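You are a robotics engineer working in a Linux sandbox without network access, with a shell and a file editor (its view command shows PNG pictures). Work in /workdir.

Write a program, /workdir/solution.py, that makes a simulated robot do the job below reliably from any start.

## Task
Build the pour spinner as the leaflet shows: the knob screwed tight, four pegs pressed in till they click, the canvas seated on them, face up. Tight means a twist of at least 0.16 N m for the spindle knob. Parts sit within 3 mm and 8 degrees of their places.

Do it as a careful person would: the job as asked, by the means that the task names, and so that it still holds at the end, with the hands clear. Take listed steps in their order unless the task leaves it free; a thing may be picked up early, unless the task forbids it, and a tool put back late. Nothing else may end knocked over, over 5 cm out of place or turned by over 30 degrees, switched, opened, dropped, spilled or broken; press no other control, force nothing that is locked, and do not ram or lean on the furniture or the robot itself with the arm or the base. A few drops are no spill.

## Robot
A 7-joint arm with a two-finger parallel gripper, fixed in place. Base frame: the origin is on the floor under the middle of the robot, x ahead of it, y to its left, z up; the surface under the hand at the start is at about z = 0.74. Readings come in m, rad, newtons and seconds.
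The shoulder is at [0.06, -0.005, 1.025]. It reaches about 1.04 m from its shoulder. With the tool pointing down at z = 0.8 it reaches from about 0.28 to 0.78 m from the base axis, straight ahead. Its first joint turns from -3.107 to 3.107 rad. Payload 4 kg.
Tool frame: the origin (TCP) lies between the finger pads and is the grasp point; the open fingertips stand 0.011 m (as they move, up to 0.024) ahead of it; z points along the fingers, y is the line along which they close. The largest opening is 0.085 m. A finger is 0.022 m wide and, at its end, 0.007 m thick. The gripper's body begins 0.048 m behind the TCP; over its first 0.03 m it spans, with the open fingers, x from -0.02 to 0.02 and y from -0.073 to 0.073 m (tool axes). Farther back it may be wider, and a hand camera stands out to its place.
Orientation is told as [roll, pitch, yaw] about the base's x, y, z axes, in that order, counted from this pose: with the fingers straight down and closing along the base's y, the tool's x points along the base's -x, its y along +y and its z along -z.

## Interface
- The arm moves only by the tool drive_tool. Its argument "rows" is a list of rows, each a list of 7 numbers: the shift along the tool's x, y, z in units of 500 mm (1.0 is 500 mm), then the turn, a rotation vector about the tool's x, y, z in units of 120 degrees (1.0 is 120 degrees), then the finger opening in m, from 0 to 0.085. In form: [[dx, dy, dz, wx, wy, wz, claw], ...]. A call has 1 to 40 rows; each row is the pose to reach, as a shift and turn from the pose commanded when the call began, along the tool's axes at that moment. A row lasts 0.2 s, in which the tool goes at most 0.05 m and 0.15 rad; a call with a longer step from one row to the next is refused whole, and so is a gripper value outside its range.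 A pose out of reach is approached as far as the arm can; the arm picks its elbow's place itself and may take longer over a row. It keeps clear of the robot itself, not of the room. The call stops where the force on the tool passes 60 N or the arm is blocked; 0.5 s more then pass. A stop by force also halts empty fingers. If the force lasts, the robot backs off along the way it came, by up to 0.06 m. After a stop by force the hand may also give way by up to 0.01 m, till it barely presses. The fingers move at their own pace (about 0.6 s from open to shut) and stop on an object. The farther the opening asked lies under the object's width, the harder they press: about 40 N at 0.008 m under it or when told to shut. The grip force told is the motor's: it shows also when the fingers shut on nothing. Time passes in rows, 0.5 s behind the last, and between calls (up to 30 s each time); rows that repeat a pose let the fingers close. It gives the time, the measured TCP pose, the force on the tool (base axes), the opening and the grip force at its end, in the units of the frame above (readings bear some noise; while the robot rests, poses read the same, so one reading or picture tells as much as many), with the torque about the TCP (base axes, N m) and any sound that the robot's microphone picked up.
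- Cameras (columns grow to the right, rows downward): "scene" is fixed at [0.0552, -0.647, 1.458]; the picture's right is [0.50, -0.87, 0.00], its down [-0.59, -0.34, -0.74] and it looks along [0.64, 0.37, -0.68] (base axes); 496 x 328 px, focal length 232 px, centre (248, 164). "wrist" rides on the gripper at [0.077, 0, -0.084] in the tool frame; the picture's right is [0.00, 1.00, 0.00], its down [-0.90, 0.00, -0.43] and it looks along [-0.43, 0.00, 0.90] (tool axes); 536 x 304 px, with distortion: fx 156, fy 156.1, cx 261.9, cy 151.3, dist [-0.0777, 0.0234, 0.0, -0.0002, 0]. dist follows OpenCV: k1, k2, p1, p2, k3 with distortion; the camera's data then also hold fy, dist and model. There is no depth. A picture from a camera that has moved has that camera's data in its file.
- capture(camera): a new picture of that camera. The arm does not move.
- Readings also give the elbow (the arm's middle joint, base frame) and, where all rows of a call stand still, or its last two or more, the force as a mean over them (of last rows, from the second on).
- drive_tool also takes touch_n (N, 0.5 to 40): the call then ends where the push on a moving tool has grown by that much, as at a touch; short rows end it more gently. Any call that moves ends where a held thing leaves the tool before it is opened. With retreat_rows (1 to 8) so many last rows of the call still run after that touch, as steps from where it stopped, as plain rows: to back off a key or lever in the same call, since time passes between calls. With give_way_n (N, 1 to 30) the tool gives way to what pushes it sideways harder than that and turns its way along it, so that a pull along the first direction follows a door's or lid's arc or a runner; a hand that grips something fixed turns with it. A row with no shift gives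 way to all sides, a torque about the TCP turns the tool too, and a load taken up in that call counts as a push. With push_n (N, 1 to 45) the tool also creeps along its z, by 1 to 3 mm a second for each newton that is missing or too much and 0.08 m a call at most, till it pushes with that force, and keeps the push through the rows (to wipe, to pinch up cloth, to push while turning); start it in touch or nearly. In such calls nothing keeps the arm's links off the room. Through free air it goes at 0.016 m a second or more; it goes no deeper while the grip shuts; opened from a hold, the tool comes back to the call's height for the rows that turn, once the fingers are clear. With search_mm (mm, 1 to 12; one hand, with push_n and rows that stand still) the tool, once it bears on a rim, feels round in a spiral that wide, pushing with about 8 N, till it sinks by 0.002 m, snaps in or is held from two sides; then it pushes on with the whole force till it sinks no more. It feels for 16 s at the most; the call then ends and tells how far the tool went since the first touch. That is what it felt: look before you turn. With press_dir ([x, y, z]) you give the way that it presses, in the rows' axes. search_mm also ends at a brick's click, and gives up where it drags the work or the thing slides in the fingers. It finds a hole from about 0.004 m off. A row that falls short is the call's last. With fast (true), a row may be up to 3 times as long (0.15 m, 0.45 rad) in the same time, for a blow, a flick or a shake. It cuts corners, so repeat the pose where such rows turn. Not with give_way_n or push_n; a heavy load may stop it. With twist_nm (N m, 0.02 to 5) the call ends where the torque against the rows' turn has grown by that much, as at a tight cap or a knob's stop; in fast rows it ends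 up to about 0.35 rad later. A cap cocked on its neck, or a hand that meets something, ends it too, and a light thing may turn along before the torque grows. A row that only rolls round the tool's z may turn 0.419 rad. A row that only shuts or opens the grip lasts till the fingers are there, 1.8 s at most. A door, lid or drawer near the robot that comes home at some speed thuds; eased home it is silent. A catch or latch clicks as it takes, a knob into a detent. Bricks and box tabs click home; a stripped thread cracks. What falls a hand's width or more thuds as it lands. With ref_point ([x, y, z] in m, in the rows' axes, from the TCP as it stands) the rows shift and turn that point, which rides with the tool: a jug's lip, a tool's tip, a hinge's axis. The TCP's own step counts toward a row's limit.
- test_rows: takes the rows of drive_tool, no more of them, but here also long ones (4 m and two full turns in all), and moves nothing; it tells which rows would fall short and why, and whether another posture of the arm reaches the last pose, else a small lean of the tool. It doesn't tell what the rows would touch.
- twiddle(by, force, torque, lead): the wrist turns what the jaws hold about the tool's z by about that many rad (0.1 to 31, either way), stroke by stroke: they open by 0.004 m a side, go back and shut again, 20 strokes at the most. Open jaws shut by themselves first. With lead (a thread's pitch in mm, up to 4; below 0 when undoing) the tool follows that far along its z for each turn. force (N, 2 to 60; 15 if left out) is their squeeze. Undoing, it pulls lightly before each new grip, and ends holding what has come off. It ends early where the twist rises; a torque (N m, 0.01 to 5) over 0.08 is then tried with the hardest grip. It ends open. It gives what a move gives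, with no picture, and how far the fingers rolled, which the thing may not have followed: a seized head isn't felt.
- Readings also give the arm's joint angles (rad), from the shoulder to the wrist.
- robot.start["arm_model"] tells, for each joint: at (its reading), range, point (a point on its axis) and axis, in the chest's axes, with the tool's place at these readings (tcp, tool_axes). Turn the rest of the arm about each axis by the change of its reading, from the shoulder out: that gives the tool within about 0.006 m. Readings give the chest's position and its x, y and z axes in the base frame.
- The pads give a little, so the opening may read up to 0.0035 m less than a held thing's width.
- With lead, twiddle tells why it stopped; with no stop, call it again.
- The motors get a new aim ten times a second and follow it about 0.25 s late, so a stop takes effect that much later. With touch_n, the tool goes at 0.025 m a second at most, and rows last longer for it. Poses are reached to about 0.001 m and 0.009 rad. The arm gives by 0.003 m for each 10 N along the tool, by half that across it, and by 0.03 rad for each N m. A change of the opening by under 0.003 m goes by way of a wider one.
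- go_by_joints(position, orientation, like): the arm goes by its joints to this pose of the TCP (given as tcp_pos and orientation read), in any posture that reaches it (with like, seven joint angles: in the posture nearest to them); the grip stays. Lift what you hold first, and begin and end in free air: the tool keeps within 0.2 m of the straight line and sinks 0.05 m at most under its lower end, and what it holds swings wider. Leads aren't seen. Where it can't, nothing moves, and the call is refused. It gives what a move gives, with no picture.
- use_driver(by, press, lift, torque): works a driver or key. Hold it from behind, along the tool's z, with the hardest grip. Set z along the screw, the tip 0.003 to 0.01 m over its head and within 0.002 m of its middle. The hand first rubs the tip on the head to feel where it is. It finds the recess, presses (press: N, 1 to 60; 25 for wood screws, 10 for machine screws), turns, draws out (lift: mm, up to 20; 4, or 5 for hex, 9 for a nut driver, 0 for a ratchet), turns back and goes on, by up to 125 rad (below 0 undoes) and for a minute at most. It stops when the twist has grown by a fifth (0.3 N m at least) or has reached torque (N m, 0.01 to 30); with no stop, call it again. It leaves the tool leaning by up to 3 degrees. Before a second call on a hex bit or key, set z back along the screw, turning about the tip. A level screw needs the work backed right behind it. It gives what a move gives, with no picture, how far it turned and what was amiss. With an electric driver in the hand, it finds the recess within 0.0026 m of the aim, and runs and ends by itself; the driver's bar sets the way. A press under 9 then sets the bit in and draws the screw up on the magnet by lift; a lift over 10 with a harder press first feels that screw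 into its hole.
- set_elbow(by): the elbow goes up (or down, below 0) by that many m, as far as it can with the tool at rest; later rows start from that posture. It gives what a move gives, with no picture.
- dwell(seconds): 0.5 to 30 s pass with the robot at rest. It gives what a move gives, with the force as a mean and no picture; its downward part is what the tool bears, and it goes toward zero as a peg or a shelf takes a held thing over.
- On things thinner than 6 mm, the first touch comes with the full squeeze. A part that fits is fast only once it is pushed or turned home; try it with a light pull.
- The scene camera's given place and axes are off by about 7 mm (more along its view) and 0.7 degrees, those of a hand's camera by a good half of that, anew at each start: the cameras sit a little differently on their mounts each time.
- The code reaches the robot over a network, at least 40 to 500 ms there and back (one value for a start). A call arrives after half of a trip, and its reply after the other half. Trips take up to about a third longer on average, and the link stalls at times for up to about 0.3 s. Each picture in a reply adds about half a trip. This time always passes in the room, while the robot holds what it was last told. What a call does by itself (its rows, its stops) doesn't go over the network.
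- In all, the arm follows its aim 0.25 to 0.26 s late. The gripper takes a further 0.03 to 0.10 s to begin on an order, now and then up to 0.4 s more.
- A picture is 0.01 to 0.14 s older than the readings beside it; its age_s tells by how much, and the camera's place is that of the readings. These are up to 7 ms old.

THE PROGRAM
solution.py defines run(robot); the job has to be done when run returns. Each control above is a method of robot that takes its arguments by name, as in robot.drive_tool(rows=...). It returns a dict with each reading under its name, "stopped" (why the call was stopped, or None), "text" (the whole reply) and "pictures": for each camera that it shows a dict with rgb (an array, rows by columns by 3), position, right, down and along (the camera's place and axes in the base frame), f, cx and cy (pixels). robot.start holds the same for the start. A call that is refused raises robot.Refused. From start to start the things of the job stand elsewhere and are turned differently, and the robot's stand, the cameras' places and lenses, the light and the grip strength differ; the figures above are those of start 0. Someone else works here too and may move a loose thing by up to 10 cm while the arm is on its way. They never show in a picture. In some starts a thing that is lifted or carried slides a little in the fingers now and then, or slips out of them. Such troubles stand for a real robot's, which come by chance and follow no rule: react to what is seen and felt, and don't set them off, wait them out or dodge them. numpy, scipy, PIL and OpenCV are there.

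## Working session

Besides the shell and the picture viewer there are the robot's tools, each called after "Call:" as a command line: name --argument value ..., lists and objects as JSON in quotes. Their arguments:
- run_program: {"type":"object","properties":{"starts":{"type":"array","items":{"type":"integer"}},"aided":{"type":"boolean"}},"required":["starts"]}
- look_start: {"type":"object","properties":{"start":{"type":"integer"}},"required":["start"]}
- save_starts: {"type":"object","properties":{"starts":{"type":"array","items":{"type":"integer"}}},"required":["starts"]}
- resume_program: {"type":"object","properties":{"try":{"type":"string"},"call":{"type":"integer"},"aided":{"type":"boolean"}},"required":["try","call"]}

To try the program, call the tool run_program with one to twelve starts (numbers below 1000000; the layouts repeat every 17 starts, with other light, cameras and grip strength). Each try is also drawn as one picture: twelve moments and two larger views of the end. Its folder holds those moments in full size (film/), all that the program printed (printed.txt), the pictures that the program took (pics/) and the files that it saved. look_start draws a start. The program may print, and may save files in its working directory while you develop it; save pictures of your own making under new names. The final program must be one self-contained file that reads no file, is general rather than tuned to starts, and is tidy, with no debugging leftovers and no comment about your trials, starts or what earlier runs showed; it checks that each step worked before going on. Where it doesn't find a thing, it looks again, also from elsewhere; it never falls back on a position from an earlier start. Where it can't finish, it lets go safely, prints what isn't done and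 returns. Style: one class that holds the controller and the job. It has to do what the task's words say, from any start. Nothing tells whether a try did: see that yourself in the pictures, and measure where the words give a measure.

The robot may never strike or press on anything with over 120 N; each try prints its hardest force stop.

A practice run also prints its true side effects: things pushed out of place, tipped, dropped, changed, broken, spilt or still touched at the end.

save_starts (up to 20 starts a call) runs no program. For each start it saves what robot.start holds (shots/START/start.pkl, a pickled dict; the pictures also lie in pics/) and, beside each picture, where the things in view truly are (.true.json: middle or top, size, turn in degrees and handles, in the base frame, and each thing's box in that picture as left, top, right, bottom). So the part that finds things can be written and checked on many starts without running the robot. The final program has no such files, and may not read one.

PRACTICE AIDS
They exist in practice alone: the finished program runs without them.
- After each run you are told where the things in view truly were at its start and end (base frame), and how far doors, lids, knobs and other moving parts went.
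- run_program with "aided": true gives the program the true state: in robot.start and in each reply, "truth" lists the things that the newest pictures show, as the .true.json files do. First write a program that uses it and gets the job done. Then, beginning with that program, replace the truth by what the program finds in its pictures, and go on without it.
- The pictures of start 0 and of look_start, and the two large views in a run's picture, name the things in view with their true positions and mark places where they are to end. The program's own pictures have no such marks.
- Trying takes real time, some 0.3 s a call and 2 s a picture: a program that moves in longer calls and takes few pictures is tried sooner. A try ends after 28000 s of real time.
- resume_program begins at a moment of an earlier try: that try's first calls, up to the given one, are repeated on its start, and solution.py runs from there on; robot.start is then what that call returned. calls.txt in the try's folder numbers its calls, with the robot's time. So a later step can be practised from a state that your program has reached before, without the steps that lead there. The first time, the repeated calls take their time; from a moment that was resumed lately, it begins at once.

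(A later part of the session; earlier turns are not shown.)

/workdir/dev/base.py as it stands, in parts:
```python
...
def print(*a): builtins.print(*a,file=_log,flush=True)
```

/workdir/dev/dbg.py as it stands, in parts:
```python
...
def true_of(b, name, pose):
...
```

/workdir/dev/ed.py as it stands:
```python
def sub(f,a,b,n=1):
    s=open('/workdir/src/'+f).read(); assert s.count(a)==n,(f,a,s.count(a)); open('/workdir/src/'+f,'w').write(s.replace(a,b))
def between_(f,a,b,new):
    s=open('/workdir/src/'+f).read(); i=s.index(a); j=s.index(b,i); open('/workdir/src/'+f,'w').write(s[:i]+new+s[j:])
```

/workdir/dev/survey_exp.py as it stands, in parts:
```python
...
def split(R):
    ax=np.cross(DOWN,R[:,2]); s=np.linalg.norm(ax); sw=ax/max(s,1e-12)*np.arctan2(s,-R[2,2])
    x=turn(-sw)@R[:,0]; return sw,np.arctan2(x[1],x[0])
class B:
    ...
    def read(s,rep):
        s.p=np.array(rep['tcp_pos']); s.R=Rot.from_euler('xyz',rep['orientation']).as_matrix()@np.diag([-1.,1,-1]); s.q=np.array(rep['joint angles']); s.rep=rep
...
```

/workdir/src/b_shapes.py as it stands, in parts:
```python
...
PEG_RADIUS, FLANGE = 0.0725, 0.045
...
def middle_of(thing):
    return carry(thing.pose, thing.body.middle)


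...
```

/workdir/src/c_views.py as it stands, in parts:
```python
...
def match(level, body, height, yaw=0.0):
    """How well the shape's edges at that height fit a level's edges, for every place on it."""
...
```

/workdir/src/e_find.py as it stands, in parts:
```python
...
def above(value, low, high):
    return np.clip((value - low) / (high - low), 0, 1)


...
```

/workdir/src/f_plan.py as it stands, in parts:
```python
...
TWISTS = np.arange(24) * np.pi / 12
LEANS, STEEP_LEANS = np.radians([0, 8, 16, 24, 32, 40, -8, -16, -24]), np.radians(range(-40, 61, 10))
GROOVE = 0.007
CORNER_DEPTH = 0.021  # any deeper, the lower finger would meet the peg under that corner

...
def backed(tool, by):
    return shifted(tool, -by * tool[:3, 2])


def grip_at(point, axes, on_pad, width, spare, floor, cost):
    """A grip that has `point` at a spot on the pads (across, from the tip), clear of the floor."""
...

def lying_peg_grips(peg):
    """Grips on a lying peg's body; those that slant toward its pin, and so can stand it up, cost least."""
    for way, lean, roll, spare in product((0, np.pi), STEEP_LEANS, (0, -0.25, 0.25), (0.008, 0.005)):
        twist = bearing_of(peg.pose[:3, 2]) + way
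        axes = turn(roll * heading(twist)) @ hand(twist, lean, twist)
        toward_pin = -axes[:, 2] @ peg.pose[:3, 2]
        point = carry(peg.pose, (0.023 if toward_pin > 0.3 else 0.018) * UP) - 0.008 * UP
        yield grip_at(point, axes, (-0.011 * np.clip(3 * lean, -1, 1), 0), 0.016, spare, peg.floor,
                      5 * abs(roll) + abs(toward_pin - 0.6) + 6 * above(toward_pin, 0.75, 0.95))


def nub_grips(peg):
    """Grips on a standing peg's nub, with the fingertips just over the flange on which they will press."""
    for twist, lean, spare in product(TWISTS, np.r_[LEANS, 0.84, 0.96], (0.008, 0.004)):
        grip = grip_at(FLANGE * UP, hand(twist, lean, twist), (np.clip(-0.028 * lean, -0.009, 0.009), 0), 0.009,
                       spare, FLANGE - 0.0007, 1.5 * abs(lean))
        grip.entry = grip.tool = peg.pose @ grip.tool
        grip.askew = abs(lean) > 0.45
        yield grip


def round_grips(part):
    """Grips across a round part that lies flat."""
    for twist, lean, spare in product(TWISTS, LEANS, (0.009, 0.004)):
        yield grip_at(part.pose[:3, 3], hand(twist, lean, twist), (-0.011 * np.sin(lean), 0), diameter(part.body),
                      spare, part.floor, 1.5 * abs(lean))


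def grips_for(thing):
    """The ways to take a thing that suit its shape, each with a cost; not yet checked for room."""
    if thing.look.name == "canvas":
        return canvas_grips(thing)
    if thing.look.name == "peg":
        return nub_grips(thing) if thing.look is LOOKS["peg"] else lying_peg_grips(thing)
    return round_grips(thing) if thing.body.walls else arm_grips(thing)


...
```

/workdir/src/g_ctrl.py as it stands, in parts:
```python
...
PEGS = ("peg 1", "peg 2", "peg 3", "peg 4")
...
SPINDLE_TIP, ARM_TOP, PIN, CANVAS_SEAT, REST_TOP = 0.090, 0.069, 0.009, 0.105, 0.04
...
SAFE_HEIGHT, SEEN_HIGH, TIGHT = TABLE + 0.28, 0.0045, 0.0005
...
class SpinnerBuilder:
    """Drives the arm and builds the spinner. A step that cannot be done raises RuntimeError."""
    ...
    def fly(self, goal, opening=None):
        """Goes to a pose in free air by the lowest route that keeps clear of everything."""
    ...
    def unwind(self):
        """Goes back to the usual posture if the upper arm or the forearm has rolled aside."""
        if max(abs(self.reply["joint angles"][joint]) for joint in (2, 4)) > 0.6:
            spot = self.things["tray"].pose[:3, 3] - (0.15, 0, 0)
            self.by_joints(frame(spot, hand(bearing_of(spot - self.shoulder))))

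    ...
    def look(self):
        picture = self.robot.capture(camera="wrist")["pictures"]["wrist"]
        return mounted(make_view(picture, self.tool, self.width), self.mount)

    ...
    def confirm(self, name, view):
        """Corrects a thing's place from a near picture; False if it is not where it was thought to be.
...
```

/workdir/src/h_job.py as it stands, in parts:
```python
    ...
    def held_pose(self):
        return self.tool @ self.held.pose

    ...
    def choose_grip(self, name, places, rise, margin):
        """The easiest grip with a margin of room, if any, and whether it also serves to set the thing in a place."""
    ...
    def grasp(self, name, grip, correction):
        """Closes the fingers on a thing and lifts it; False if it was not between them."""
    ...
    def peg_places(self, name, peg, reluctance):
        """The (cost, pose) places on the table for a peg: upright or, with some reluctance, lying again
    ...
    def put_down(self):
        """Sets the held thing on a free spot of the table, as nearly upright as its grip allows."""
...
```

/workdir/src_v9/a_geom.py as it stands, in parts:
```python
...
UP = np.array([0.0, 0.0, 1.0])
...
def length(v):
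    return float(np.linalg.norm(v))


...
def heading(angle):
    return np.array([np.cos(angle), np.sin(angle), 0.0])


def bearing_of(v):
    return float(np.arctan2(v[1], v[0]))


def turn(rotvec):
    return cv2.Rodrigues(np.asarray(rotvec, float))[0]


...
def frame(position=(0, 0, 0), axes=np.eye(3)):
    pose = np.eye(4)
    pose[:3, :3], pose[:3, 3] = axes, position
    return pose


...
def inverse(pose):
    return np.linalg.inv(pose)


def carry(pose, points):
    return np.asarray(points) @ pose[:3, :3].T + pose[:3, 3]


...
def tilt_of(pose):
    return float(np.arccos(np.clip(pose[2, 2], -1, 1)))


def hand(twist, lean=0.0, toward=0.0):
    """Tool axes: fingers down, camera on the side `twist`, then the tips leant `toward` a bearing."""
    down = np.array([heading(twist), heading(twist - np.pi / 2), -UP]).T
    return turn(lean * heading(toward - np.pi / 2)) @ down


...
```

View /workdir/runs/038_start184/film.png

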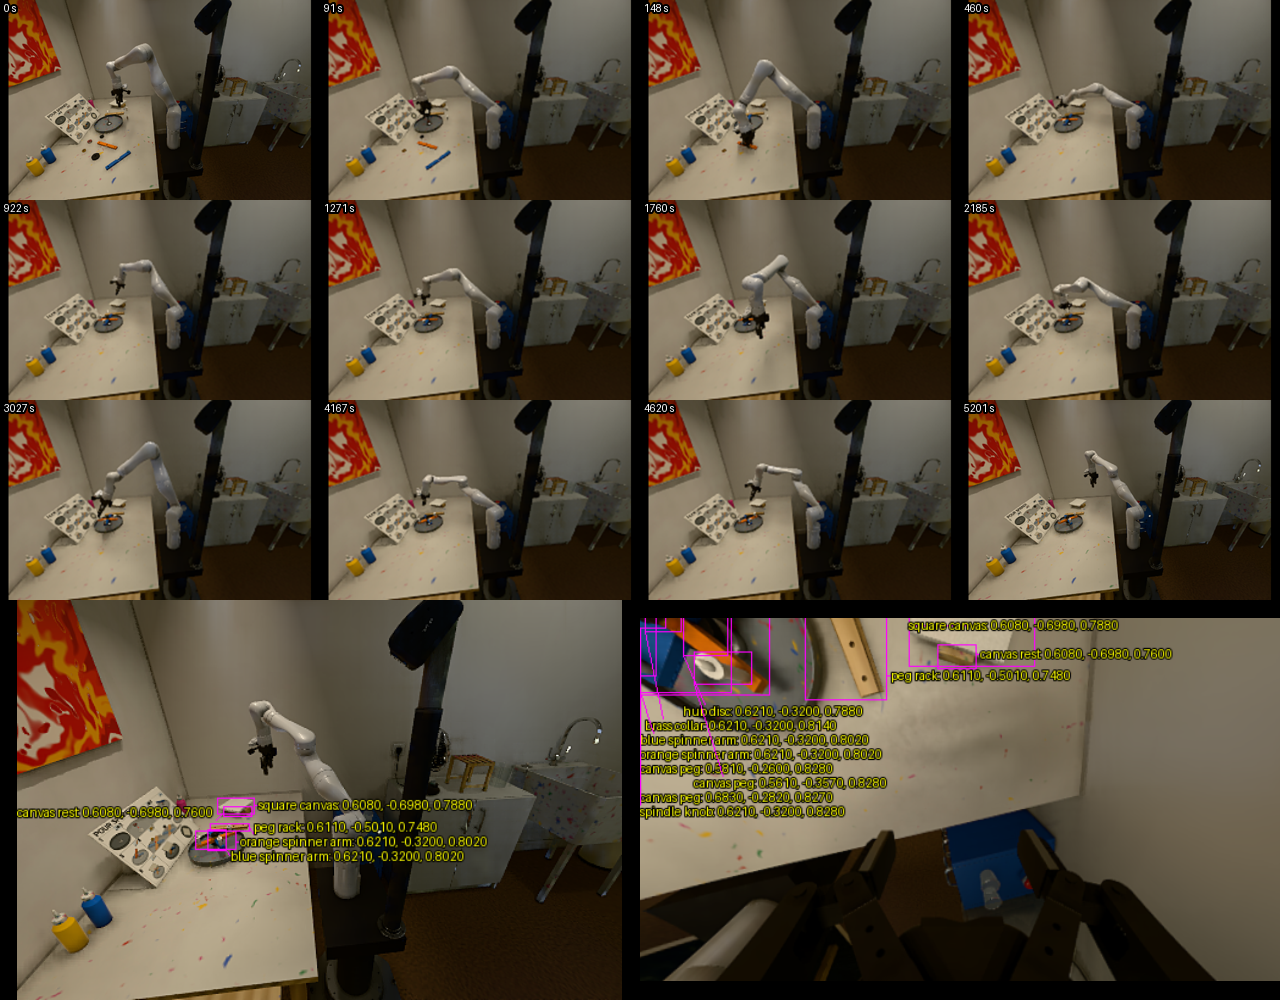

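```bash
cd /workdir; python - <<'EOF'
import re,glob
for f in sorted(glob.glob('runs/0[23]*/log.txt')):
    L=[l.rstrip() for l in open(f) if not l.startswith('    #')]
    for i,l in enumerate(L):
        m=re.match(r'\s+grip (peg \d) direct (\w+) cost \S+ lean (\d+) open (\S+)',l)
        if m and int(m[3])>=30 and m[4] in('0.025','0.017'):
            c=next((x for x in L[i+1:i+4] if 'confirm' in x),''); g=next((x for x in L[i+1:i+7] if 'grasp' in x),'')
            s=int(f.split('start')[1].split('/')[0])
            print(f[5:17],s%17,m[1],m[2],m[3],m[4],re.sub(r'.*true','',c)[:60],g)
EOF
grep -c . runs/038_start184/log.txt; n=$(grep -n "press_peg peg 3" runs/038_start184/log.txt | head -1 | cut -d: -f1); sed -n "$n,+20p" runs/038_start184/log.txt | cut -c1-170; grep "PRINT\|== " runs/038_start169/log.txt | cut -c1-90 | sed -n 9,30p;  grep "PRINT\|== " runs/038_start176/log.txt | cut -c1-90 | sed -n 1,24p
```

```text
025_start128 9 peg 4 True 32 0.025  [0.729, -0.528, 0.767] err [-0.7  0.3  0.5] tilt 0.0/0   grasp False w 0.0247
025_start128 9 peg 4 True 32 0.025  [0.727, -0.61, 0.75] err [ 1.3 82.3 17.5] tilt 0.0/83 
026_start128 9 peg 4 True 32 0.025  [0.729, -0.528, 0.767] err [-0.6  0.2  0.5] tilt 0.0/0   grasp True w 0.0101
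027_start122 3 peg 3 True 40 0.025  [0.721, -0.62, 0.767] err [-0.5 -0.2  0.5] tilt 0.0/0   grasp False w 0.0248
027_start122 3 peg 3 True 40 0.025  [0.739, -0.637, 0.75] err [-18.5  16.8  17.5] tilt 0.0/83 
027_start127 8 peg 3 True 32 0.025  [0.746, -0.499, 0.767] err [-0.5  1.1  0.5] tilt 0.0/0   grasp True w 0.0097
027_start129 10 peg 2 True 48 0.025  [0.824, -0.313, 0.767] err [0.3 0.3 0.5] tilt 0.0/0   grasp True w 0.0095
027_start130 11 peg 3 True 40 0.025  [0.738, -0.603, 0.767] err [-1.1  0.3  0.5] tilt 0.0/0   grasp True w 0.0094
027_start131 12 peg 4 True 32 0.025  [0.722, -0.538, 0.774] err [ 0.3 -0.5  0.5] tilt 0.0/0   grasp True w 0.0095
027_start133 14 peg 3 True 55 0.025  [0.818, -0.571, 0.767] err [-0.2  0.2  0.5] tilt 0.0/0   grasp True w 0.0092
028_start103 1 peg 2 False 40 0.025  [0.697, -0.623, 0.767] err [-1.   0.4  0.5] tilt 0.0/0   grasp True w 0.0095
028_start105 3 peg 4 False 40 0.025  [0.721, -0.62, 0.767] err [-0.5 -0.7  0.5] tilt 0.0/0   grasp True w 0.0102
028_start109 7 peg 3 False 48 0.025  [0.581, -0.128, 0.76] err [26.1 12.9 18.5] tilt 0.0/83 
028_start114 12 peg 4 False 32 0.025  [0.722, -0.538, 0.774] err [ 0.4 -0.1  0.5] tilt 0.0/0   grasp True w 0.0097
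028_start116 14 peg 3 False 55 0.025  [0.818, -0.571, 0.767] err [-0.2  0.3  0.5] tilt 0.0/0   grasp True w 0.0096
028_start134 15 peg 2 False 32 0.025  [0.74, -0.537, 0.767] err [-0.8 -0.9  0.5] tilt 0.0/0   grasp True w 0.0097
032_start137 1 peg 3 False 40 0.025  [0.696, -0.623, 0.767] err [-0.2  0.3  0.5] tilt 0.0/0   grasp False w 0.0246
032_start137 1 peg 3 False 40 0.025  [0.714, -0.646, 0.75] err [-18.2  23.3  17.5] tilt 0.0/83 
032_start138 2 peg 4 False 32 0.025  [0.715, -0.558, 0.767] err [-0.1  0.3  0.5] tilt 0.0/0   grasp True w 0.0102
032_start139 3 peg 4 False 40 0.025  [0.721, -0.62, 0.767] err [-0.2 -0.6  0.5] tilt 0.0/0   grasp True w 0.0098
032_start145 9 peg 4 False 32 0.025  [0.729, -0.528, 0.767] err [-0.4  0.3  0.5] tilt 0.0/0   grasp True w 0.0096
032_start146 10 peg 3 False 40 0.017  [0.824, -0.313, 0.767] err [-1.  -0.8  0.5] tilt 0.0/0   grasp True w 0.0085
032_start147 11 peg 3 False 40 0.025  [0.738, -0.603, 0.767] err [-1.   0.4  0.5] tilt 0.0/0   grasp True w 0.0097
033_start148 12 peg 4 False 32 0.025  [0.722, -0.538, 0.774] err [-0.3 -0.   0.5] tilt 0.0/0   grasp True w 0.0098
033_start150 14 peg 3 False 55 0.017  [0.818, -0.571, 0.767] err [-2.4  1.6  0.5] tilt 0.0/0   grasp False w 0.0168
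033_start150 14 peg 3 False 55 0.025  [0.837, -0.582, 0.75] err [-21.4  12.6  17.5] tilt 0.0/83 
033_start151 15 peg 4 False 32 0.025  [0.74, -0.537, 0.767] err [-0.5 -0.6  0.5] tilt 0.0/0   grasp True w 0.0098
033_start154 1 peg 2 False 40 0.025  [0.696, -0.623, 0.767] err [ 0.6 -0.   0.5] tilt 0.0/0   grasp True w 0.0097
035_start12/ 12 peg 4 False 32 0.025  [0.722, -0.538, 0.774] err [-0.   1.1  0.5] tilt 0.0/0   grasp True w 0.0092
035_start15/ 15 peg 4 False 32 0.025  [0.74, -0.537, 0.767] err [-1.2 -1.2  0.5] tilt 0.0/0   grasp True w 0.0095
035_start2/l 2 peg 3 False 32 0.025  [0.715, -0.558, 0.767] err [-0.2 -0.8  0.5] tilt 0.0/0   grasp True w 0.0098
035_start3/l 3 peg 4 False 40 0.025  [0.721, -0.62, 0.767] err [-0.2  0.2  0.5] tilt 0.0/0   grasp True w 0.01
035_start8/l 8 peg 3 False 32 0.025  [0.746, -0.499, 0.767] err [0.4 1.  0.5] tilt 0.0/0   grasp True w 0.0096
035_start9/l 9 peg 4 False 32 0.025  [0.729, -0.528, 0.767] err [-0.1 -0.2  0.5] tilt 0.0/0   grasp True w 0.0096
036_start12/ 12 peg 4 False 32 0.025  [0.722, -0.538, 0.774] err [0.1 0.9 0.5] tilt 0.0/0   grasp True w 0.0094
036_start2/l 2 peg 2 False 32 0.025  [0.715, -0.558, 0.767] err [-0.  -0.9  0.5] tilt 0.0/0   grasp True w 0.01
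036_start3/l 3 peg 4 False 40 0.025  [0.721, -0.62, 0.767] err [ 0.7 -0.7  0.5] tilt 0.0/0   grasp True w 0.0099
036_start8/l 8 peg 3 False 32 0.025  [0.746, -0.499, 0.767] err [0.8 1.1 0.5] tilt 0.0/0   grasp True w 0.0097
036_start9/l 9 peg 4 False 32 0.025  [0.729, -0.528, 0.767] err [-0.2 -0.1  0.5] tilt 0.0/0   grasp True w 0.0097
037_start161 8 peg 1 False 32 0.025  [0.746, -0.499, 0.767] err [0.  0.4 0.5] tilt 0.0/0   grasp True w 0.0098
037_start162 9 peg 3 False 32 0.025  [0.729, -0.528, 0.767] err [-1.2  0.   0.5] tilt 0.0/0   grasp True w 0.0097
037_start164 11 peg 3 False 40 0.025  [0.738, -0.603, 0.767] err [-0.1  0.3  0.5] tilt 0.0/0   grasp True w 0.0096
037_start165 12 peg 4 False 32 0.025  [0.722, -0.538, 0.774] err [-0.1 -0.5  0.5] tilt 0.0/0   grasp True w 0.0094
037_start167 14 peg 2 False 55 0.017  [0.818, -0.571, 0.767] err [-1.1  1.2  0.5] tilt 0.0/0   grasp True w 0.0089
037_start168 15 peg 2 False 32 0.025  [0.74, -0.537, 0.767] err [0.1 0.  0.5] tilt 0.0/0   grasp True w 0.0097
038_start171 1 peg 3 False 40 0.025  [0.696, -0.623, 0.767] err [0.1 0.6 0.5] tilt 0.0/0   grasp True w 0.0096
038_start172 2 peg 4 False 32 0.025  [0.715, -0.558, 0.767] err [-0.2  0.4  0.5] tilt 0.0/0   grasp True w 0.0101
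038_start173 3 peg 1 False 40 0.025  [0.721, -0.62, 0.767] err [ 0.5 -0.7  0.5] tilt 0.0/0   grasp True w 0.0099
038_start181 11 peg 3 False 40 0.025  [0.738, -0.603, 0.767] err [-0.6  0.6  0.5] tilt 0.0/0   grasp True w 0.0097
038_start182 12 peg 4 False 32 0.025  [0.722, -0.538, 0.774] err [0.5 0.3 0.5] tilt 0.0/0   grasp True w 0.0096
038_start184 14 peg 3 False 55 0.017  [0.818, -0.571, 0.767] err [-3.2 -0.   0.5] tilt 0.0/0   grasp False w 0.0167
038_start184 14 peg 3 False 55 0.025  [0.825, -0.591, 0.75] err [-10.2  20.   17.5] tilt 0.0/83 
038_start185 15 peg 4 False 32 0.025  [0.74, -0.537, 0.767] err [-0.7  0.1  0.5] tilt 0.0/0   grasp True w 0.0096
3447
== press_peg peg 3 #184
  grip peg 3 direct False cost 2.21 lean 55 open 0.017 posture [0.71 0.52 1.23] 
    #185 drive 4  [0.727, -0.4531, 0.9172] F [-0.9, 2.0, -0.1]  w 0.0169 t 451.3  
    #186 drive 4  [0.7536, -0.5575, 0.8837] F [0.2, -1.1, 1.3]  w 0.0169 t 452.7  
    #187 drive 1  [0.7568, -0.554, 0.8469] F [0.4, -1.0, 2.8]  w 0.0169 t 453.5  
  look v34 #188 
  confirm True sup 0.65/119 peg 3 true [0.818, -0.571, 0.767] err [-3.2 -0.   0.5] tilt 0.0/0 
    #189 drive 1  [0.7814, -0.5634, 0.8208] F [0.1, -1.9, 1.9]  w 0.0169 t 454.4  
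    #190 drive 1  [0.7809, -0.5602, 0.8204] F [0.0, -0.9, 0.4]  w 0.0169 t 455.3  
    #191 drive 1  [0.7808, -0.5605, 0.8228] F [-0.3, 0.0, -0.3]  w 0.0169 t 456.1  
    #192 drive 1  [0.7803, -0.5616, 0.8229] F [0.3, 0.1, -1.5]  w 0.0169 t 456.9  
    #193 drive 13 {'touch_n': 4} [0.8009, -0.5661, 0.8091] F [-1.0, -0.9, 0.0] [0.03, 0.0, -0.04] w 0.0169 t 460.1  
  touch False 
    #194 drive 1  [0.8007, -0.5669, 0.8092] F [0.7, -0.2, 0.3]  w 0.0169 t 460.9  
    #195 drive 1  [0.8007, -0.5668, 0.8089] F [-0.5, -0.7, -0.5]  w 0.0 t 461.9  
    #196 drive 1  [0.8007, -0.5668, 0.8089] F [0.6, 0.6, 0.1]  w 0.0167 t 462.9  
    #197 drive 1  [0.7996, -0.5671, 0.8094] F [-0.4, -0.5, -0.4]  w 0.0167 t 463.8  
    #198 drive 3  [0.7602, -0.5565, 0.8376] F [0.3, 0.1, 0.0]  w 0.0167 t 465.1  
  grasp False w 0.0167 
  grip peg 3 direct False cost 1.68 lean 55 open 0.025 posture [0.71 0.52 1.25] 
    #199 drive 2  [0.7528, -0.5554, 0.8446] F [-0.1, -0.1, -0.4]  w 0.0247 t 466.7  
== press_peg peg 2 #186
== press_peg peg 3 #203
PRINT the peg 3 slipped out of the fingers; trying again
== press_peg peg 3 #211
== search peg 3 #211
== put_down  #227
PRINT the peg 3 slipped out of the fingers; trying again
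== press_peg peg 4 #249
== press_peg peg 3 #269
== search peg 3 #269
== lay_canvas canvas #292
== inspect_rotor  #292
== nudge_canvas  #347
== nudge_canvas  #357
== nudge_canvas  #367
PRINT The pour spinner is built.
== stack bearing #22
PRINT the bearing slipped out of the fingers; trying again
== stack bearing #32
== search bearing #32
PRINT the bearing slipped out of the fingers; trying again
== stack bearing #50
== search bearing #50
PRINT the bearing slipped out of the fingers; trying again
== stack bearing #67
== search bearing #67
== put_down  #85
== search bearing #89
== stack hub #112
== search hub #127
== stack blue arm #161
== stack orange arm #182
== stack collar #204
== stack knob #222
== press_peg peg 1 #243
== press_peg peg 2 #263
== press_peg peg 3 #291
== press_peg peg 4 #313
== make_room peg 4 #313
== drag  #313
```

```bash
cd /workdir; grep "seated" runs/038*/log.txt | cut -c6-170
```

```text
038_start169/log.txt:  seated False off [-7.1 -5.3  4.5] canvas true [0.664, -0.226, 0.858] err [-0.9 -0.6 -0.5] tilt 5.2/5 yawerr 0.4 
038_start169/log.txt:  seated False off [-3.5 -0.   3.4] canvas true [0.668, -0.221, 0.857] err [-0.8 -0.2 -0.7] tilt 3.0/3 yawerr -0.2 
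038_start169/log.txt:  seated True off [-2.8  0.   0.2] canvas true [0.669, -0.22, 0.854] err [-0.5 -0.7 -0.8] tilt 0.2/0 yawerr 0.3 
038_start169/log.txt:  seated True off [-0.6 -1.4  0.4] canvas true [0.671, -0.222, 0.854] err [-0.6 -0.1 -0.6] tilt 0.2/0 yawerr 0.3 
038_start170/log.txt:  seated True off [-0.1 -1.3  0.5] canvas true [0.621, -0.321, 0.854] err [ 0.2 -1.3 -0.5] tilt 0.3/0 yawerr -0.1 
038_start170/log.txt:  seated True off [-1.1 -0.2  0.2] canvas true [0.62, -0.32, 0.854] err [ 0.3 -1.2 -0.8] tilt 0.1/0 yawerr 0.0 
038_start171/log.txt:  seated True off [-0.3 -1.8  0.2] canvas true [0.621, -0.372, 0.854] err [-0.   0.6 -0.8] tilt 0.1/0 yawerr 0.3 
038_start171/log.txt:  seated True off [-0.5  0.4  0.1] canvas true [0.621, -0.37, 0.854] err [-0.2  1.  -0.9] tilt 0.2/0 yawerr 0.3 
038_start172/log.txt:  seated True off [-1.6  0.3  0.5] canvas true [0.67, -0.32, 0.853] err [-0.5  0.6  0.5] tilt 0.1/0 yawerr -0.1 
038_start172/log.txt:  seated True off [-0.1  0.3  0.5] canvas true [0.671, -0.32, 0.853] err [-0.3  0.6  0.5] tilt 0.1/0 yawerr 0.2 
038_start173/log.txt:  seated True off [-1.4 -0.9  0.3] canvas true [0.62, -0.371, 0.854] err [ 0.4 -1.  -0.7] tilt 0.1/0 yawerr 0.4 
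038_start173/log.txt:  seated True off [-1.  -0.5  0.3] canvas true [0.621, -0.371, 0.854] err [-0.6 -0.6 -0.7] tilt 0.2/0 yawerr 0.4 
038_start176/log.txt:  seated True off [ 0.5 -1.1  1.8] canvas true [0.672, -0.321, 0.855] err [ 0.  -0.4 -0.2] tilt 1.2/1 yawerr -0.2 
038_start178/log.txt:  seated True off [-2.2 -0.1  0.8] canvas true [0.619, -0.32, 0.854] err [-0.3 -0.5 -0.2] tilt 0.1/0 yawerr -0.1 
038_start178/log.txt:  seated True off [-0.5 -0.4  0.7] canvas true [0.621, -0.321, 0.854] err [-0.6  0.3 -0.3] tilt 0.1/0 yawerr -0.0 
038_start181/log.txt:  seated True off [ 1.4 -2.4  0.5] canvas true [0.623, -0.372, 0.854] err [-0.5 -0.2 -0.5] tilt 0.4/0 yawerr 0.1 
038_start181/log.txt:  seated True off [-1.3  0.8  0.5] canvas true [0.621, -0.369, 0.854] err [-1.1  0.  -0.5] tilt 0.5/0 yawerr -0.3 
038_start181/log.txt:  seated True off [ 0.7 -1.7  0.5] canvas true [0.623, -0.372, 0.854] err [-1.   0.7 -0.5] tilt 0.4/0 yawerr -0.4 
038_start181/log.txt:  seated True off [-1.3  0.9  0.6] canvas true [0.621, -0.369, 0.854] err [-0.9 -0.1 -0.4] tilt 0.4/0 yawerr -0.4 
038_start182/log.txt:  seated False off [ 3.4 -3.2  9.2] canvas true [0.675, -0.324, 0.863] err [ 0.3  0.2 -0.8] tilt 5.8/6 yawerr -0.3 
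038_start182/log.txt:  seated False off [-6.  -2.9  4.6] canvas true [0.665, -0.323, 0.858] err [ 0.1 -0.4 -0.4] tilt 4.2/4 yawerr 0.2 
038_start182/log.txt:  seated True off [-1.1  3.6  0.9] canvas true [0.67, -0.316, 0.854] err [ 0.2 -0.4 -0.1] tilt 0.8/1 yawerr -0.2 
038_start182/log.txt:  seated True off [0.9 0.2 0.5] canvas true [0.672, -0.32, 0.854] err [ 0.3  0.2 -0.5] tilt 0.6/1 yawerr -0.3 
038_start183/log.txt:  seated True off [-1.   0.8  0.4] canvas true [0.621, -0.22, 0.854] err [-0.  -0.3 -0.6] tilt 0.3/0 yawerr -0.4 
038_start185/log.txt:  seated True off [-1.9  1.2  0.3] canvas true [0.62, -0.269, 0.853] err [-0.8  0.7  0.3] tilt 0.2/0 yawerr 0.2 
038_start185/log.txt:  seated True off [-0.5  0.1  0.2] canvas true [0.621, -0.27, 0.853] err [-0.4  0.5  0.2] tilt 0.1/0 yawerr 0.2 
```

```bash
cd /workdir; cat > /tmp/e3.py <<'EOF'
exec(open('/workdir/dev/ed.py').read())
between_('f_plan.py','def lying_peg_grips(peg):','def round_grips(','''def lying_peg_grips(peg):
    """Grips on a lying peg's body; those that slant toward its pin, and so can stand it up, cost least.
    One at the edge of reach may also be taken on the skew, or from end to end."""
    for way, lean, (roll, skew), spare in product((0, np.pi), STEEP_LEANS, PEG_SKEWS, (0.008, 0.005)):
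        twist = bearing_of(peg.pose[:3, 2]) + way + skew
        axes = turn(roll * heading(twist)) @ hand(twist, lean, twist)
        toward_pin = -axes[:, 2] @ peg.pose[:3, 2]
        point = carry(peg.pose, (0.023 if toward_pin > 0.3 else 0.018) * UP) - 0.008 * UP
        cost = 5 * abs(roll) + 20 * abs(skew) + abs(toward_pin - 0.6) + 6 * above(toward_pin, 0.75, 0.95)
        yield grip_at(point, axes, (-0.011 * np.clip(3 * lean, -1, 1), 0), 0.016, spare + 0.025 * abs(skew),
                      peg.floor, cost)
    for way, skew, lean in product((-1, 1), (0, -0.15, 0.15), STEEP_LEANS):
        twist = bearing_of(peg.pose[:3, 2]) + way * np.pi / 2 + skew
        yield grip_at(middle_of(peg) - 0.008 * UP, hand(twist, lean, twist), (-0.011 * np.clip(3 * lean, -1, 1), 0),
                      0.055, 0.008, peg.floor, 10 + 10 * abs(skew))


def standing_peg_grips(peg):
    """Grips on a standing peg's nub, with the fingertips just over the flange on which they will press.
    A hand that has to lean far takes it by its body or its flange instead, and only to bring it nearer."""
    holds = [(FLANGE, lean, (np.clip(-0.028 * lean, -0.009, 0.009), 0), 0.009, FLANGE - 0.0007) for lean in LEANS[[0, 1, 2, 3, 6, 7, 8]]]
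    if MODE_ == 'flange':
        holds = [(FLANGE, lean, (0, 0.01), 0.024, PIN) for lean in np.radians([32, 40, 48, 55, 62])]
    if MODE_ == 'body':
        holds = [(0.019, lean, (0, 0.008), 0.016, floor) for lean in np.radians([52, 58, 64]) for floor in (0, PIN)]
    for (height, lean, on_pad, width, floor), twist, spare in product(holds, TWISTS, (0.008, 0.004)):
        grip = grip_at(height * UP, hand(twist, lean, twist), on_pad, width, spare, floor, 1.5 * abs(lean))
        grip.entry = grip.tool = peg.pose @ grip.tool
        grip.askew = width > 0.01
        yield grip


''')
sub('f_plan.py','return nub_grips(thing) if','return standing_peg_grips(thing) if')
sub('f_plan.py','''GROOVE = 0.007
''','''PEG_SKEWS = ((0, 0), (-0.25, 0), (0.25, 0), (0, -0.3), (0, 0.3), (0, -0.55), (0, 0.55))
GROOVE = 0.007
''')
EOF
python /tmp/e3.py
cat > dev/h_far.py <<'EOF'

MODE_ = None
def assemble(s):
    global MODE_
    names = sorted((n for n in PEGS if n in s.things and tilt_of(s.things[n].pose) < 0.1), key=lambda n: -length(s.things[n].pose[:2, 3]))
    k = int(s.robot.start['ft_force'][0] * 10 + s.robot.start['ft_force'][1] * 10) % 2
    for i, name in enumerate(names[:3]):
        MODE_ = FIRST if i == 0 else 'flange'
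        thing = s.things[name]; planned = thing.pose
        grip, _ = s.choose_grip(name, s.peg_places(name, thing, 3), 0.02, TIGHT)
        if grip is None: builtins.print(name, MODE_, 'no grip'); continue
        try:
            s.fly(backed(grip.entry, 0.06), grip.opening)
            if not s.confirm(name, s.look()): builtins.print('not confirmed'); continue
            err = (0.003 * heading(np.random.uniform(0, 7)))
            ok = s.grasp(name, grip, frame(err) @ thing.pose @ inverse(planned)); w = s.width
            if ok:
                s.look(); a = true_of(s, name, s.held_pose())
                s.put_down(); s.look()
                builtins.print(MODE_, 'lean %.0f' % np.degrees(tilt_of(-grip.tool)), w, a[-34:], '|', true_of(s, name, s.things[name].pose)[-34:])
            else: builtins.print(MODE_, 'MISS')
        except RuntimeError as e: builtins.print(MODE_, e)
        s.unwind()
SpinnerBuilder.assemble = assemble
EOF
(echo "FIRST='flange'"; cat dev/h_far.py) > /tmp/tail.py; dev/mk /tmp/tail.py
```

```text
2130 solution.py
```

Call:
run_program --starts '[184,1,3,12,10]' --aided true

```text
start 184: the program ran to its end; ended at 104 s after 58 calls; force stops 0; side effects: none; picture: runs/039_start184/film.png
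truly, at the start (base frame, m): ball bearing middle [0.717, -0.108, 0.745], turned -166.0 degrees; hub disc middle [0.616, 0.045, 0.747], turned 96.0 degrees; brass collar middle [0.723, -0.021, 0.745], turned -58.0 degrees; blue spinner arm middle [0.449, 0.089, 0.747], turned 40.0 degrees; orange spinner arm middle [0.565, -0.05, 0.747], turned -25.0 degrees; square canvas middle [0.608, -0.698, 0.788], turned -116.0 degrees; canvas peg middle [0.454, -0.384, 0.767], turned 139.0 degrees; canvas peg middle [0.696, -0.547, 0.75], turned 170.0 degrees; canvas peg middle [0.485, -0.561, 0.767], turned -150.0 degrees; spindle knob middle [0.635, -0.149, 0.749], turned -69.0 degrees; spinner base middle [0.621, -0.32, 0.785], turned -90.0 degrees; peg rack middle [0.611, -0.501, 0.748], turned -88.0 degrees; pour spinner leaflet middle [0.879, -0.313, 0.873], turned -94.0 degrees
truly, at the end (base frame, m): ball bearing middle [0.717, -0.108, 0.745], turned -166.0 degrees; hub disc middle [0.616, 0.045, 0.747], turned 96.0 degrees; brass collar middle [0.723, -0.021, 0.745], turned -58.0 degrees; blue spinner arm middle [0.449, 0.089, 0.747], turned 40.0 degrees; orange spinner arm middle [0.565, -0.05, 0.747], turned -25.0 degrees; square canvas middle [0.608, -0.698, 0.788], turned -116.0 degrees; canvas peg middle [0.38, -0.422, 0.767], turned 169.0 degrees; canvas peg middle [0.696, -0.547, 0.75], turned 170.0 degrees; canvas peg middle [0.349, -0.269, 0.767], turned -30.0 degrees; spindle knob middle [0.635, -0.149, 0.749], turned -69.0 degrees; spinner base middle [0.621, -0.32, 0.785], turned -90.0 degrees; peg rack middle [0.611, -0.501, 0.748], turned -88.0 degrees
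peg 2 flange no grip
flange lean 32 0.0232 7] err [-0.9  0.6  0.2] tilt 0.1/3 | 7] err [ 0.4 -1.6  0.5] tilt 0.0/0
flange lean 40 0.0237 7] err [ 0.3  0.7 -0.2] tilt 0.0/1 | .767] err [0.1 1.1 0.5] tilt 0.0/0
Not fitted: bearing, hub, blue arm, orange arm, collar, knob, peg 1, peg 2, peg 3, peg 4, canvas

start 1: the program ran to its end; ended at 132 s after 77 calls; force stops 0; side effects: none; picture: runs/039_start1/film.png
truly, at the start (base frame, m): ball bearing middle [0.474, -0.147, 0.745], turned -57.0 degrees; hub disc middle [0.348, -0.086, 0.747], turned 93.0 degrees; brass collar middle [0.657, -0.133, 0.745], turned -20.0 degrees; blue spinner arm middle [0.611, -0.191, 0.747], turned -1.0 degrees; orange spinner arm middle [0.641, -0.011, 0.747], turned 80.0 degrees; square canvas middle [0.672, -0.743, 0.788], turned -97.0 degrees; canvas peg middle [0.393, -0.524, 0.767], turned 2.0 degrees; canvas peg middle [0.696, -0.623, 0.767], turned -118.0 degrees; canvas peg middle [0.338, -0.574, 0.767], turned -3.0 degrees; canvas peg middle [0.362, -0.431, 0.767], turned -117.0 degrees; spindle knob middle [0.717, -0.037, 0.749], turned 9.0 degrees; spinner base middle [0.621, -0.37, 0.785], turned -90.0 degrees
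truly, at the end (base frame, m): ball bearing middle [0.474, -0.147, 0.745], turned -57.0 degrees; hub disc middle [0.348, -0.086, 0.747], turned 93.0 degrees; brass collar middle [0.657, -0.133, 0.745], turned -20.0 degrees; blue spinner arm middle [0.611, -0.191, 0.747], turned -1.0 degrees; orange spinner arm middle [0.641, -0.011, 0.747], turned 80.0 degrees; square canvas middle [0.672, -0.743, 0.788], turned -97.0 degrees; canvas peg middle [0.443, -0.469, 0.767], turned -58.0 degrees; canvas peg middle [0.503, 0.01, 0.767], turned -148.0 degrees; canvas peg middle [0.38, -0.292, 0.767], turned -33.0 degrees; canvas peg middle [0.362, -0.431, 0.767], turned -117.0 degrees; spindle knob middle [0.717, -0.037, 0.749], turned 9.0 degrees; spinner base middle [0.621, -0.37, 0.785], turned -90.0 degrees; peg rack middle [0.606, -0.56, 0.748], turned -90.0 degrees
flange lean 40 0.0231 7] err [-0.7 -0.1  0.3] tilt 0.1/1 | 7] err [-0.8  0.3  0.5] tilt 0.0/0
flange lean 32 0.0241 9] err [ 0.3  0.6 -0.6] tilt 0.0/2 | .767] err [1.4 1.5 0.5] tilt 0.0/0
flange lean 32 0.0238 9] err [-0.8 -0.7 -0.6] tilt 0.1/3 | 7] err [-2.7  0.4  0.5] tilt 0.0/0
Not fitted: bearing, hub, blue arm, orange arm, collar, knob, peg 1, peg 2, peg 3, peg 4, canvas

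start 3: the program ran to its end; ended at 126 s after 76 calls; force stops 0; side effects: none; picture: runs/039_start3/film.png
truly, at the start (base frame, m): ball bearing middle [0.738, 0.09, 0.745], turned -31.0 degrees; hub disc middle [0.659, 0.054, 0.747], turned -111.0 degrees; brass collar middle [0.497, -0.188, 0.745], turned 148.0 degrees; blue spinner arm middle [0.511, -0.061, 0.747], turned -47.0 degrees; orange spinner arm middle [0.68, -0.151, 0.747], turned -150.0 degrees; square canvas middle [0.694, -0.736, 0.788], turned -88.0 degrees; canvas peg middle [0.443, -0.493, 0.767], turned -70.0 degrees; canvas peg middle [0.433, -0.444, 0.767], turned 71.0 degrees; canvas peg middle [0.42, -0.569, 0.767], turned 69.0 degrees; canvas peg middle [0.721, -0.62, 0.767], turned 159.0 degrees; spindle knob middle [0.662, -0.054, 0.749], turned -112.0 degrees; spinner base middle [0.621, -0.37, 0.785], turned -90.0 degrees; peg rack middle [0.606, -0.56, 0.748], turned -90.0 degrees
truly, at the end (base frame, m): ball bearing middle [0.738, 0.09, 0.745], turned -31.0 degrees; hub disc middle [0.659, 0.054, 0.747], turned -111.0 degrees; brass collar middle [0.497, -0.188, 0.745], turned 148.0 degrees; blue spinner arm middle [0.511, -0.061, 0.747], turned -47.0 degrees; orange spinner arm middle [0.68, -0.151, 0.747], turned -150.0 degrees; square canvas middle [0.694, -0.736, 0.788], turned -88.0 degrees; canvas peg middle [0.562, 0.069, 0.767], turned 80.0 degrees; canvas peg middle [0.433, -0.444, 0.767], turned 71.0 degrees; canvas peg middle [0.353, -0.474, 0.767], turned 99.0 degrees; canvas peg middle [0.35, -0.322, 0.767], turned 129.0 degrees; spindle knob middle [0.662, -0.054, 0.749], turned -112.0 degrees; spinner base middle [0.621,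 -0.37, 0.785], turned -90.0 degrees; peg rack middle [0.606, -0.56, 0.748], turned -90.0 degrees
flange lean 40 0.0238 7] err [-0.5  1.8  0.2] tilt 0.1/3 | .767] err [1.6 1.7 0.5] tilt 0.0/0
flange lean 32 0.0231 9] err [-1.2  2.  -1.3] tilt 0.1/4 | 7] err [-1.3  3.1  0.5] tilt 0.0/0
flange lean 32 0.0239 7] err [ 0.1  0.9 -0.6] tilt 0.0/1 | 7] err [-0.6  0.1  0.5] tilt 0.0/0
Not fitted: bearing, hub, blue arm, orange arm, collar, knob, peg 1, peg 2, peg 3, peg 4, canvas

start 12: the program ran to its end; ended at 130 s after 80 calls; force stops 0; side effects: none; picture: runs/039_start12/film.png
truly, at the start (base frame, m): ball bearing middle [0.756, -0.001, 0.745], turned 88.0 degrees; hub disc middle [0.715, -0.086, 0.747], turned -143.0 degrees; brass collar middle [0.6, -0.135, 0.745], turned 56.0 degrees; blue spinner arm middle [0.428, -0.157, 0.747], turned 71.0 degrees; orange spinner arm middle [0.602, 0.016, 0.747], turned -116.0 degrees; square canvas middle [0.781, -0.654, 0.788], turned -100.0 degrees; canvas peg middle [0.485, -0.355, 0.767], turned 164.0 degrees; canvas peg middle [0.463, -0.289, 0.767], turned -70.0 degrees; canvas peg middle [0.434, -0.484, 0.767], turned 26.0 degrees; canvas peg middle [0.722, -0.538, 0.774], turned -92.0 degrees; spindle knob middle [0.672, 0.188, 0.749], turned -172.0 degrees
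truly, at the end (base frame, m): ball bearing middle [0.756, -0.001, 0.745], turned 88.0 degrees; hub disc middle [0.715, -0.086, 0.747], turned -143.0 degrees; brass collar middle [0.6, -0.135, 0.745], turned 56.0 degrees; blue spinner arm middle [0.428, -0.157, 0.747], turned 71.0 degrees; orange spinner arm middle [0.602, 0.016, 0.747], turned -116.0 degrees; square canvas middle [0.781, -0.654, 0.788], turned -100.0 degrees; canvas peg middle [0.488, -0.423, 0.767], turned 164.0 degrees; canvas peg middle [0.463, -0.289, 0.767], turned -70.0 degrees; canvas peg middle [0.399, -0.421, 0.767], turned -64.0 degrees; canvas peg middle [0.461, 0.091, 0.767], turned 58.0 degrees; spindle knob middle [0.672, 0.188, 0.749], turned -172.0 degrees; spinner base middle [0.671, -0.32, 0.785], turned -90.0 degrees; peg rack middle [0.647, -0.535, 0.748], turned -92.0 degrees
flange lean 32 0.0236 6] err [-0.7  0.9 -0.3] tilt 0.1/1 | 7] err [ 0.1 -1.   0.5] tilt 0.0/0
flange lean 32 0.0236 8] err [-0.7  1.7  0. ] tilt 0.0/3 | .767] err [2.1 0.4 0.5] tilt 0.0/0
flange lean 40 0.0234 8] err [ 0.3  1.5 -0.4] tilt 0.1/5 | .767] err [3.4 3.  0.5] tilt 0.0/0
Not fitted: bearing, hub, blue arm, orange arm, collar, knob, peg 1, peg 2, peg 3, peg 4, canvas

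start 10: the program ran to its end; ended at 125 s after 75 calls; force stops 0; side effects: none; picture: runs/039_start10/film.png
truly, at the start (base frame, m): ball bearing middle [0.475, 0.1, 0.745], turned 141.0 degrees; hub disc middle [0.583, 0.268, 0.747], turned -112.0 degrees; brass collar middle [0.44, 0.292, 0.745], turned 116.0 degrees; blue spinner arm middle [0.652, 0.144, 0.747], turned -8.0 degrees; orange spinner arm middle [0.728, 0.219, 0.747], turned -167.0 degrees; square canvas middle [0.564, -0.44, 0.788], turned -72.0 degrees; canvas peg middle [0.747, -0.264, 0.767], turned -42.0 degrees; canvas peg middle [0.824, -0.313, 0.767], turned 143.0 degrees; canvas peg middle [0.694, -0.319, 0.767], turned 169.0 degrees; canvas peg middle [0.454, -0.199, 0.767], turned 131.0 degrees; spindle knob middle [0.47, 0.186, 0.749], turned 72.0 degrees; peg rack middle [0.606, -0.26, 0.748], turned -90.0 degrees; canvas rest middle [0.564, -0.44, 0.76], turned -72.0 degrees; spinner base middle [0.621, -0.07, 0.785], turned -90.0 degrees
truly, at the end (base frame, m): hub disc middle [0.583, 0.268, 0.747], turned -112.0 degrees; blue spinner arm middle [0.652, 0.144, 0.747], turned -8.0 degrees; orange spinner arm middle [0.728, 0.219, 0.747], turned -167.0 degrees; canvas peg middle [0.623, 0.369, 0.767], turned 18.0 degrees; canvas peg middle [0.53, 0.369, 0.767], turned -157.0 degrees; canvas peg middle [0.413, 0.369, 0.767], turned -131.0 degrees
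flange lean 32 0.0236 8] err [-0.4 -1.1 -0.4] tilt 0.1/2 | 7] err [ 1.6 -2.   0.5] tilt 0.0/0
flange lean 32 0.0232 8] err [-0.6  1.1 -0. ] tilt 0.0/3 | 7] err [-2.   0.6  0.5] tilt 0.0/0
flange lean 32 0.0231 7] err [-1.1  0.4  0.8] tilt 0.0/1 | 7] err [-0.3 -0.6  0.5] tilt 0.0/0
Not fitted: bearing, hub, blue arm, orange arm, collar, knob, peg 1, peg 2, peg 3, peg 4, canvas
```

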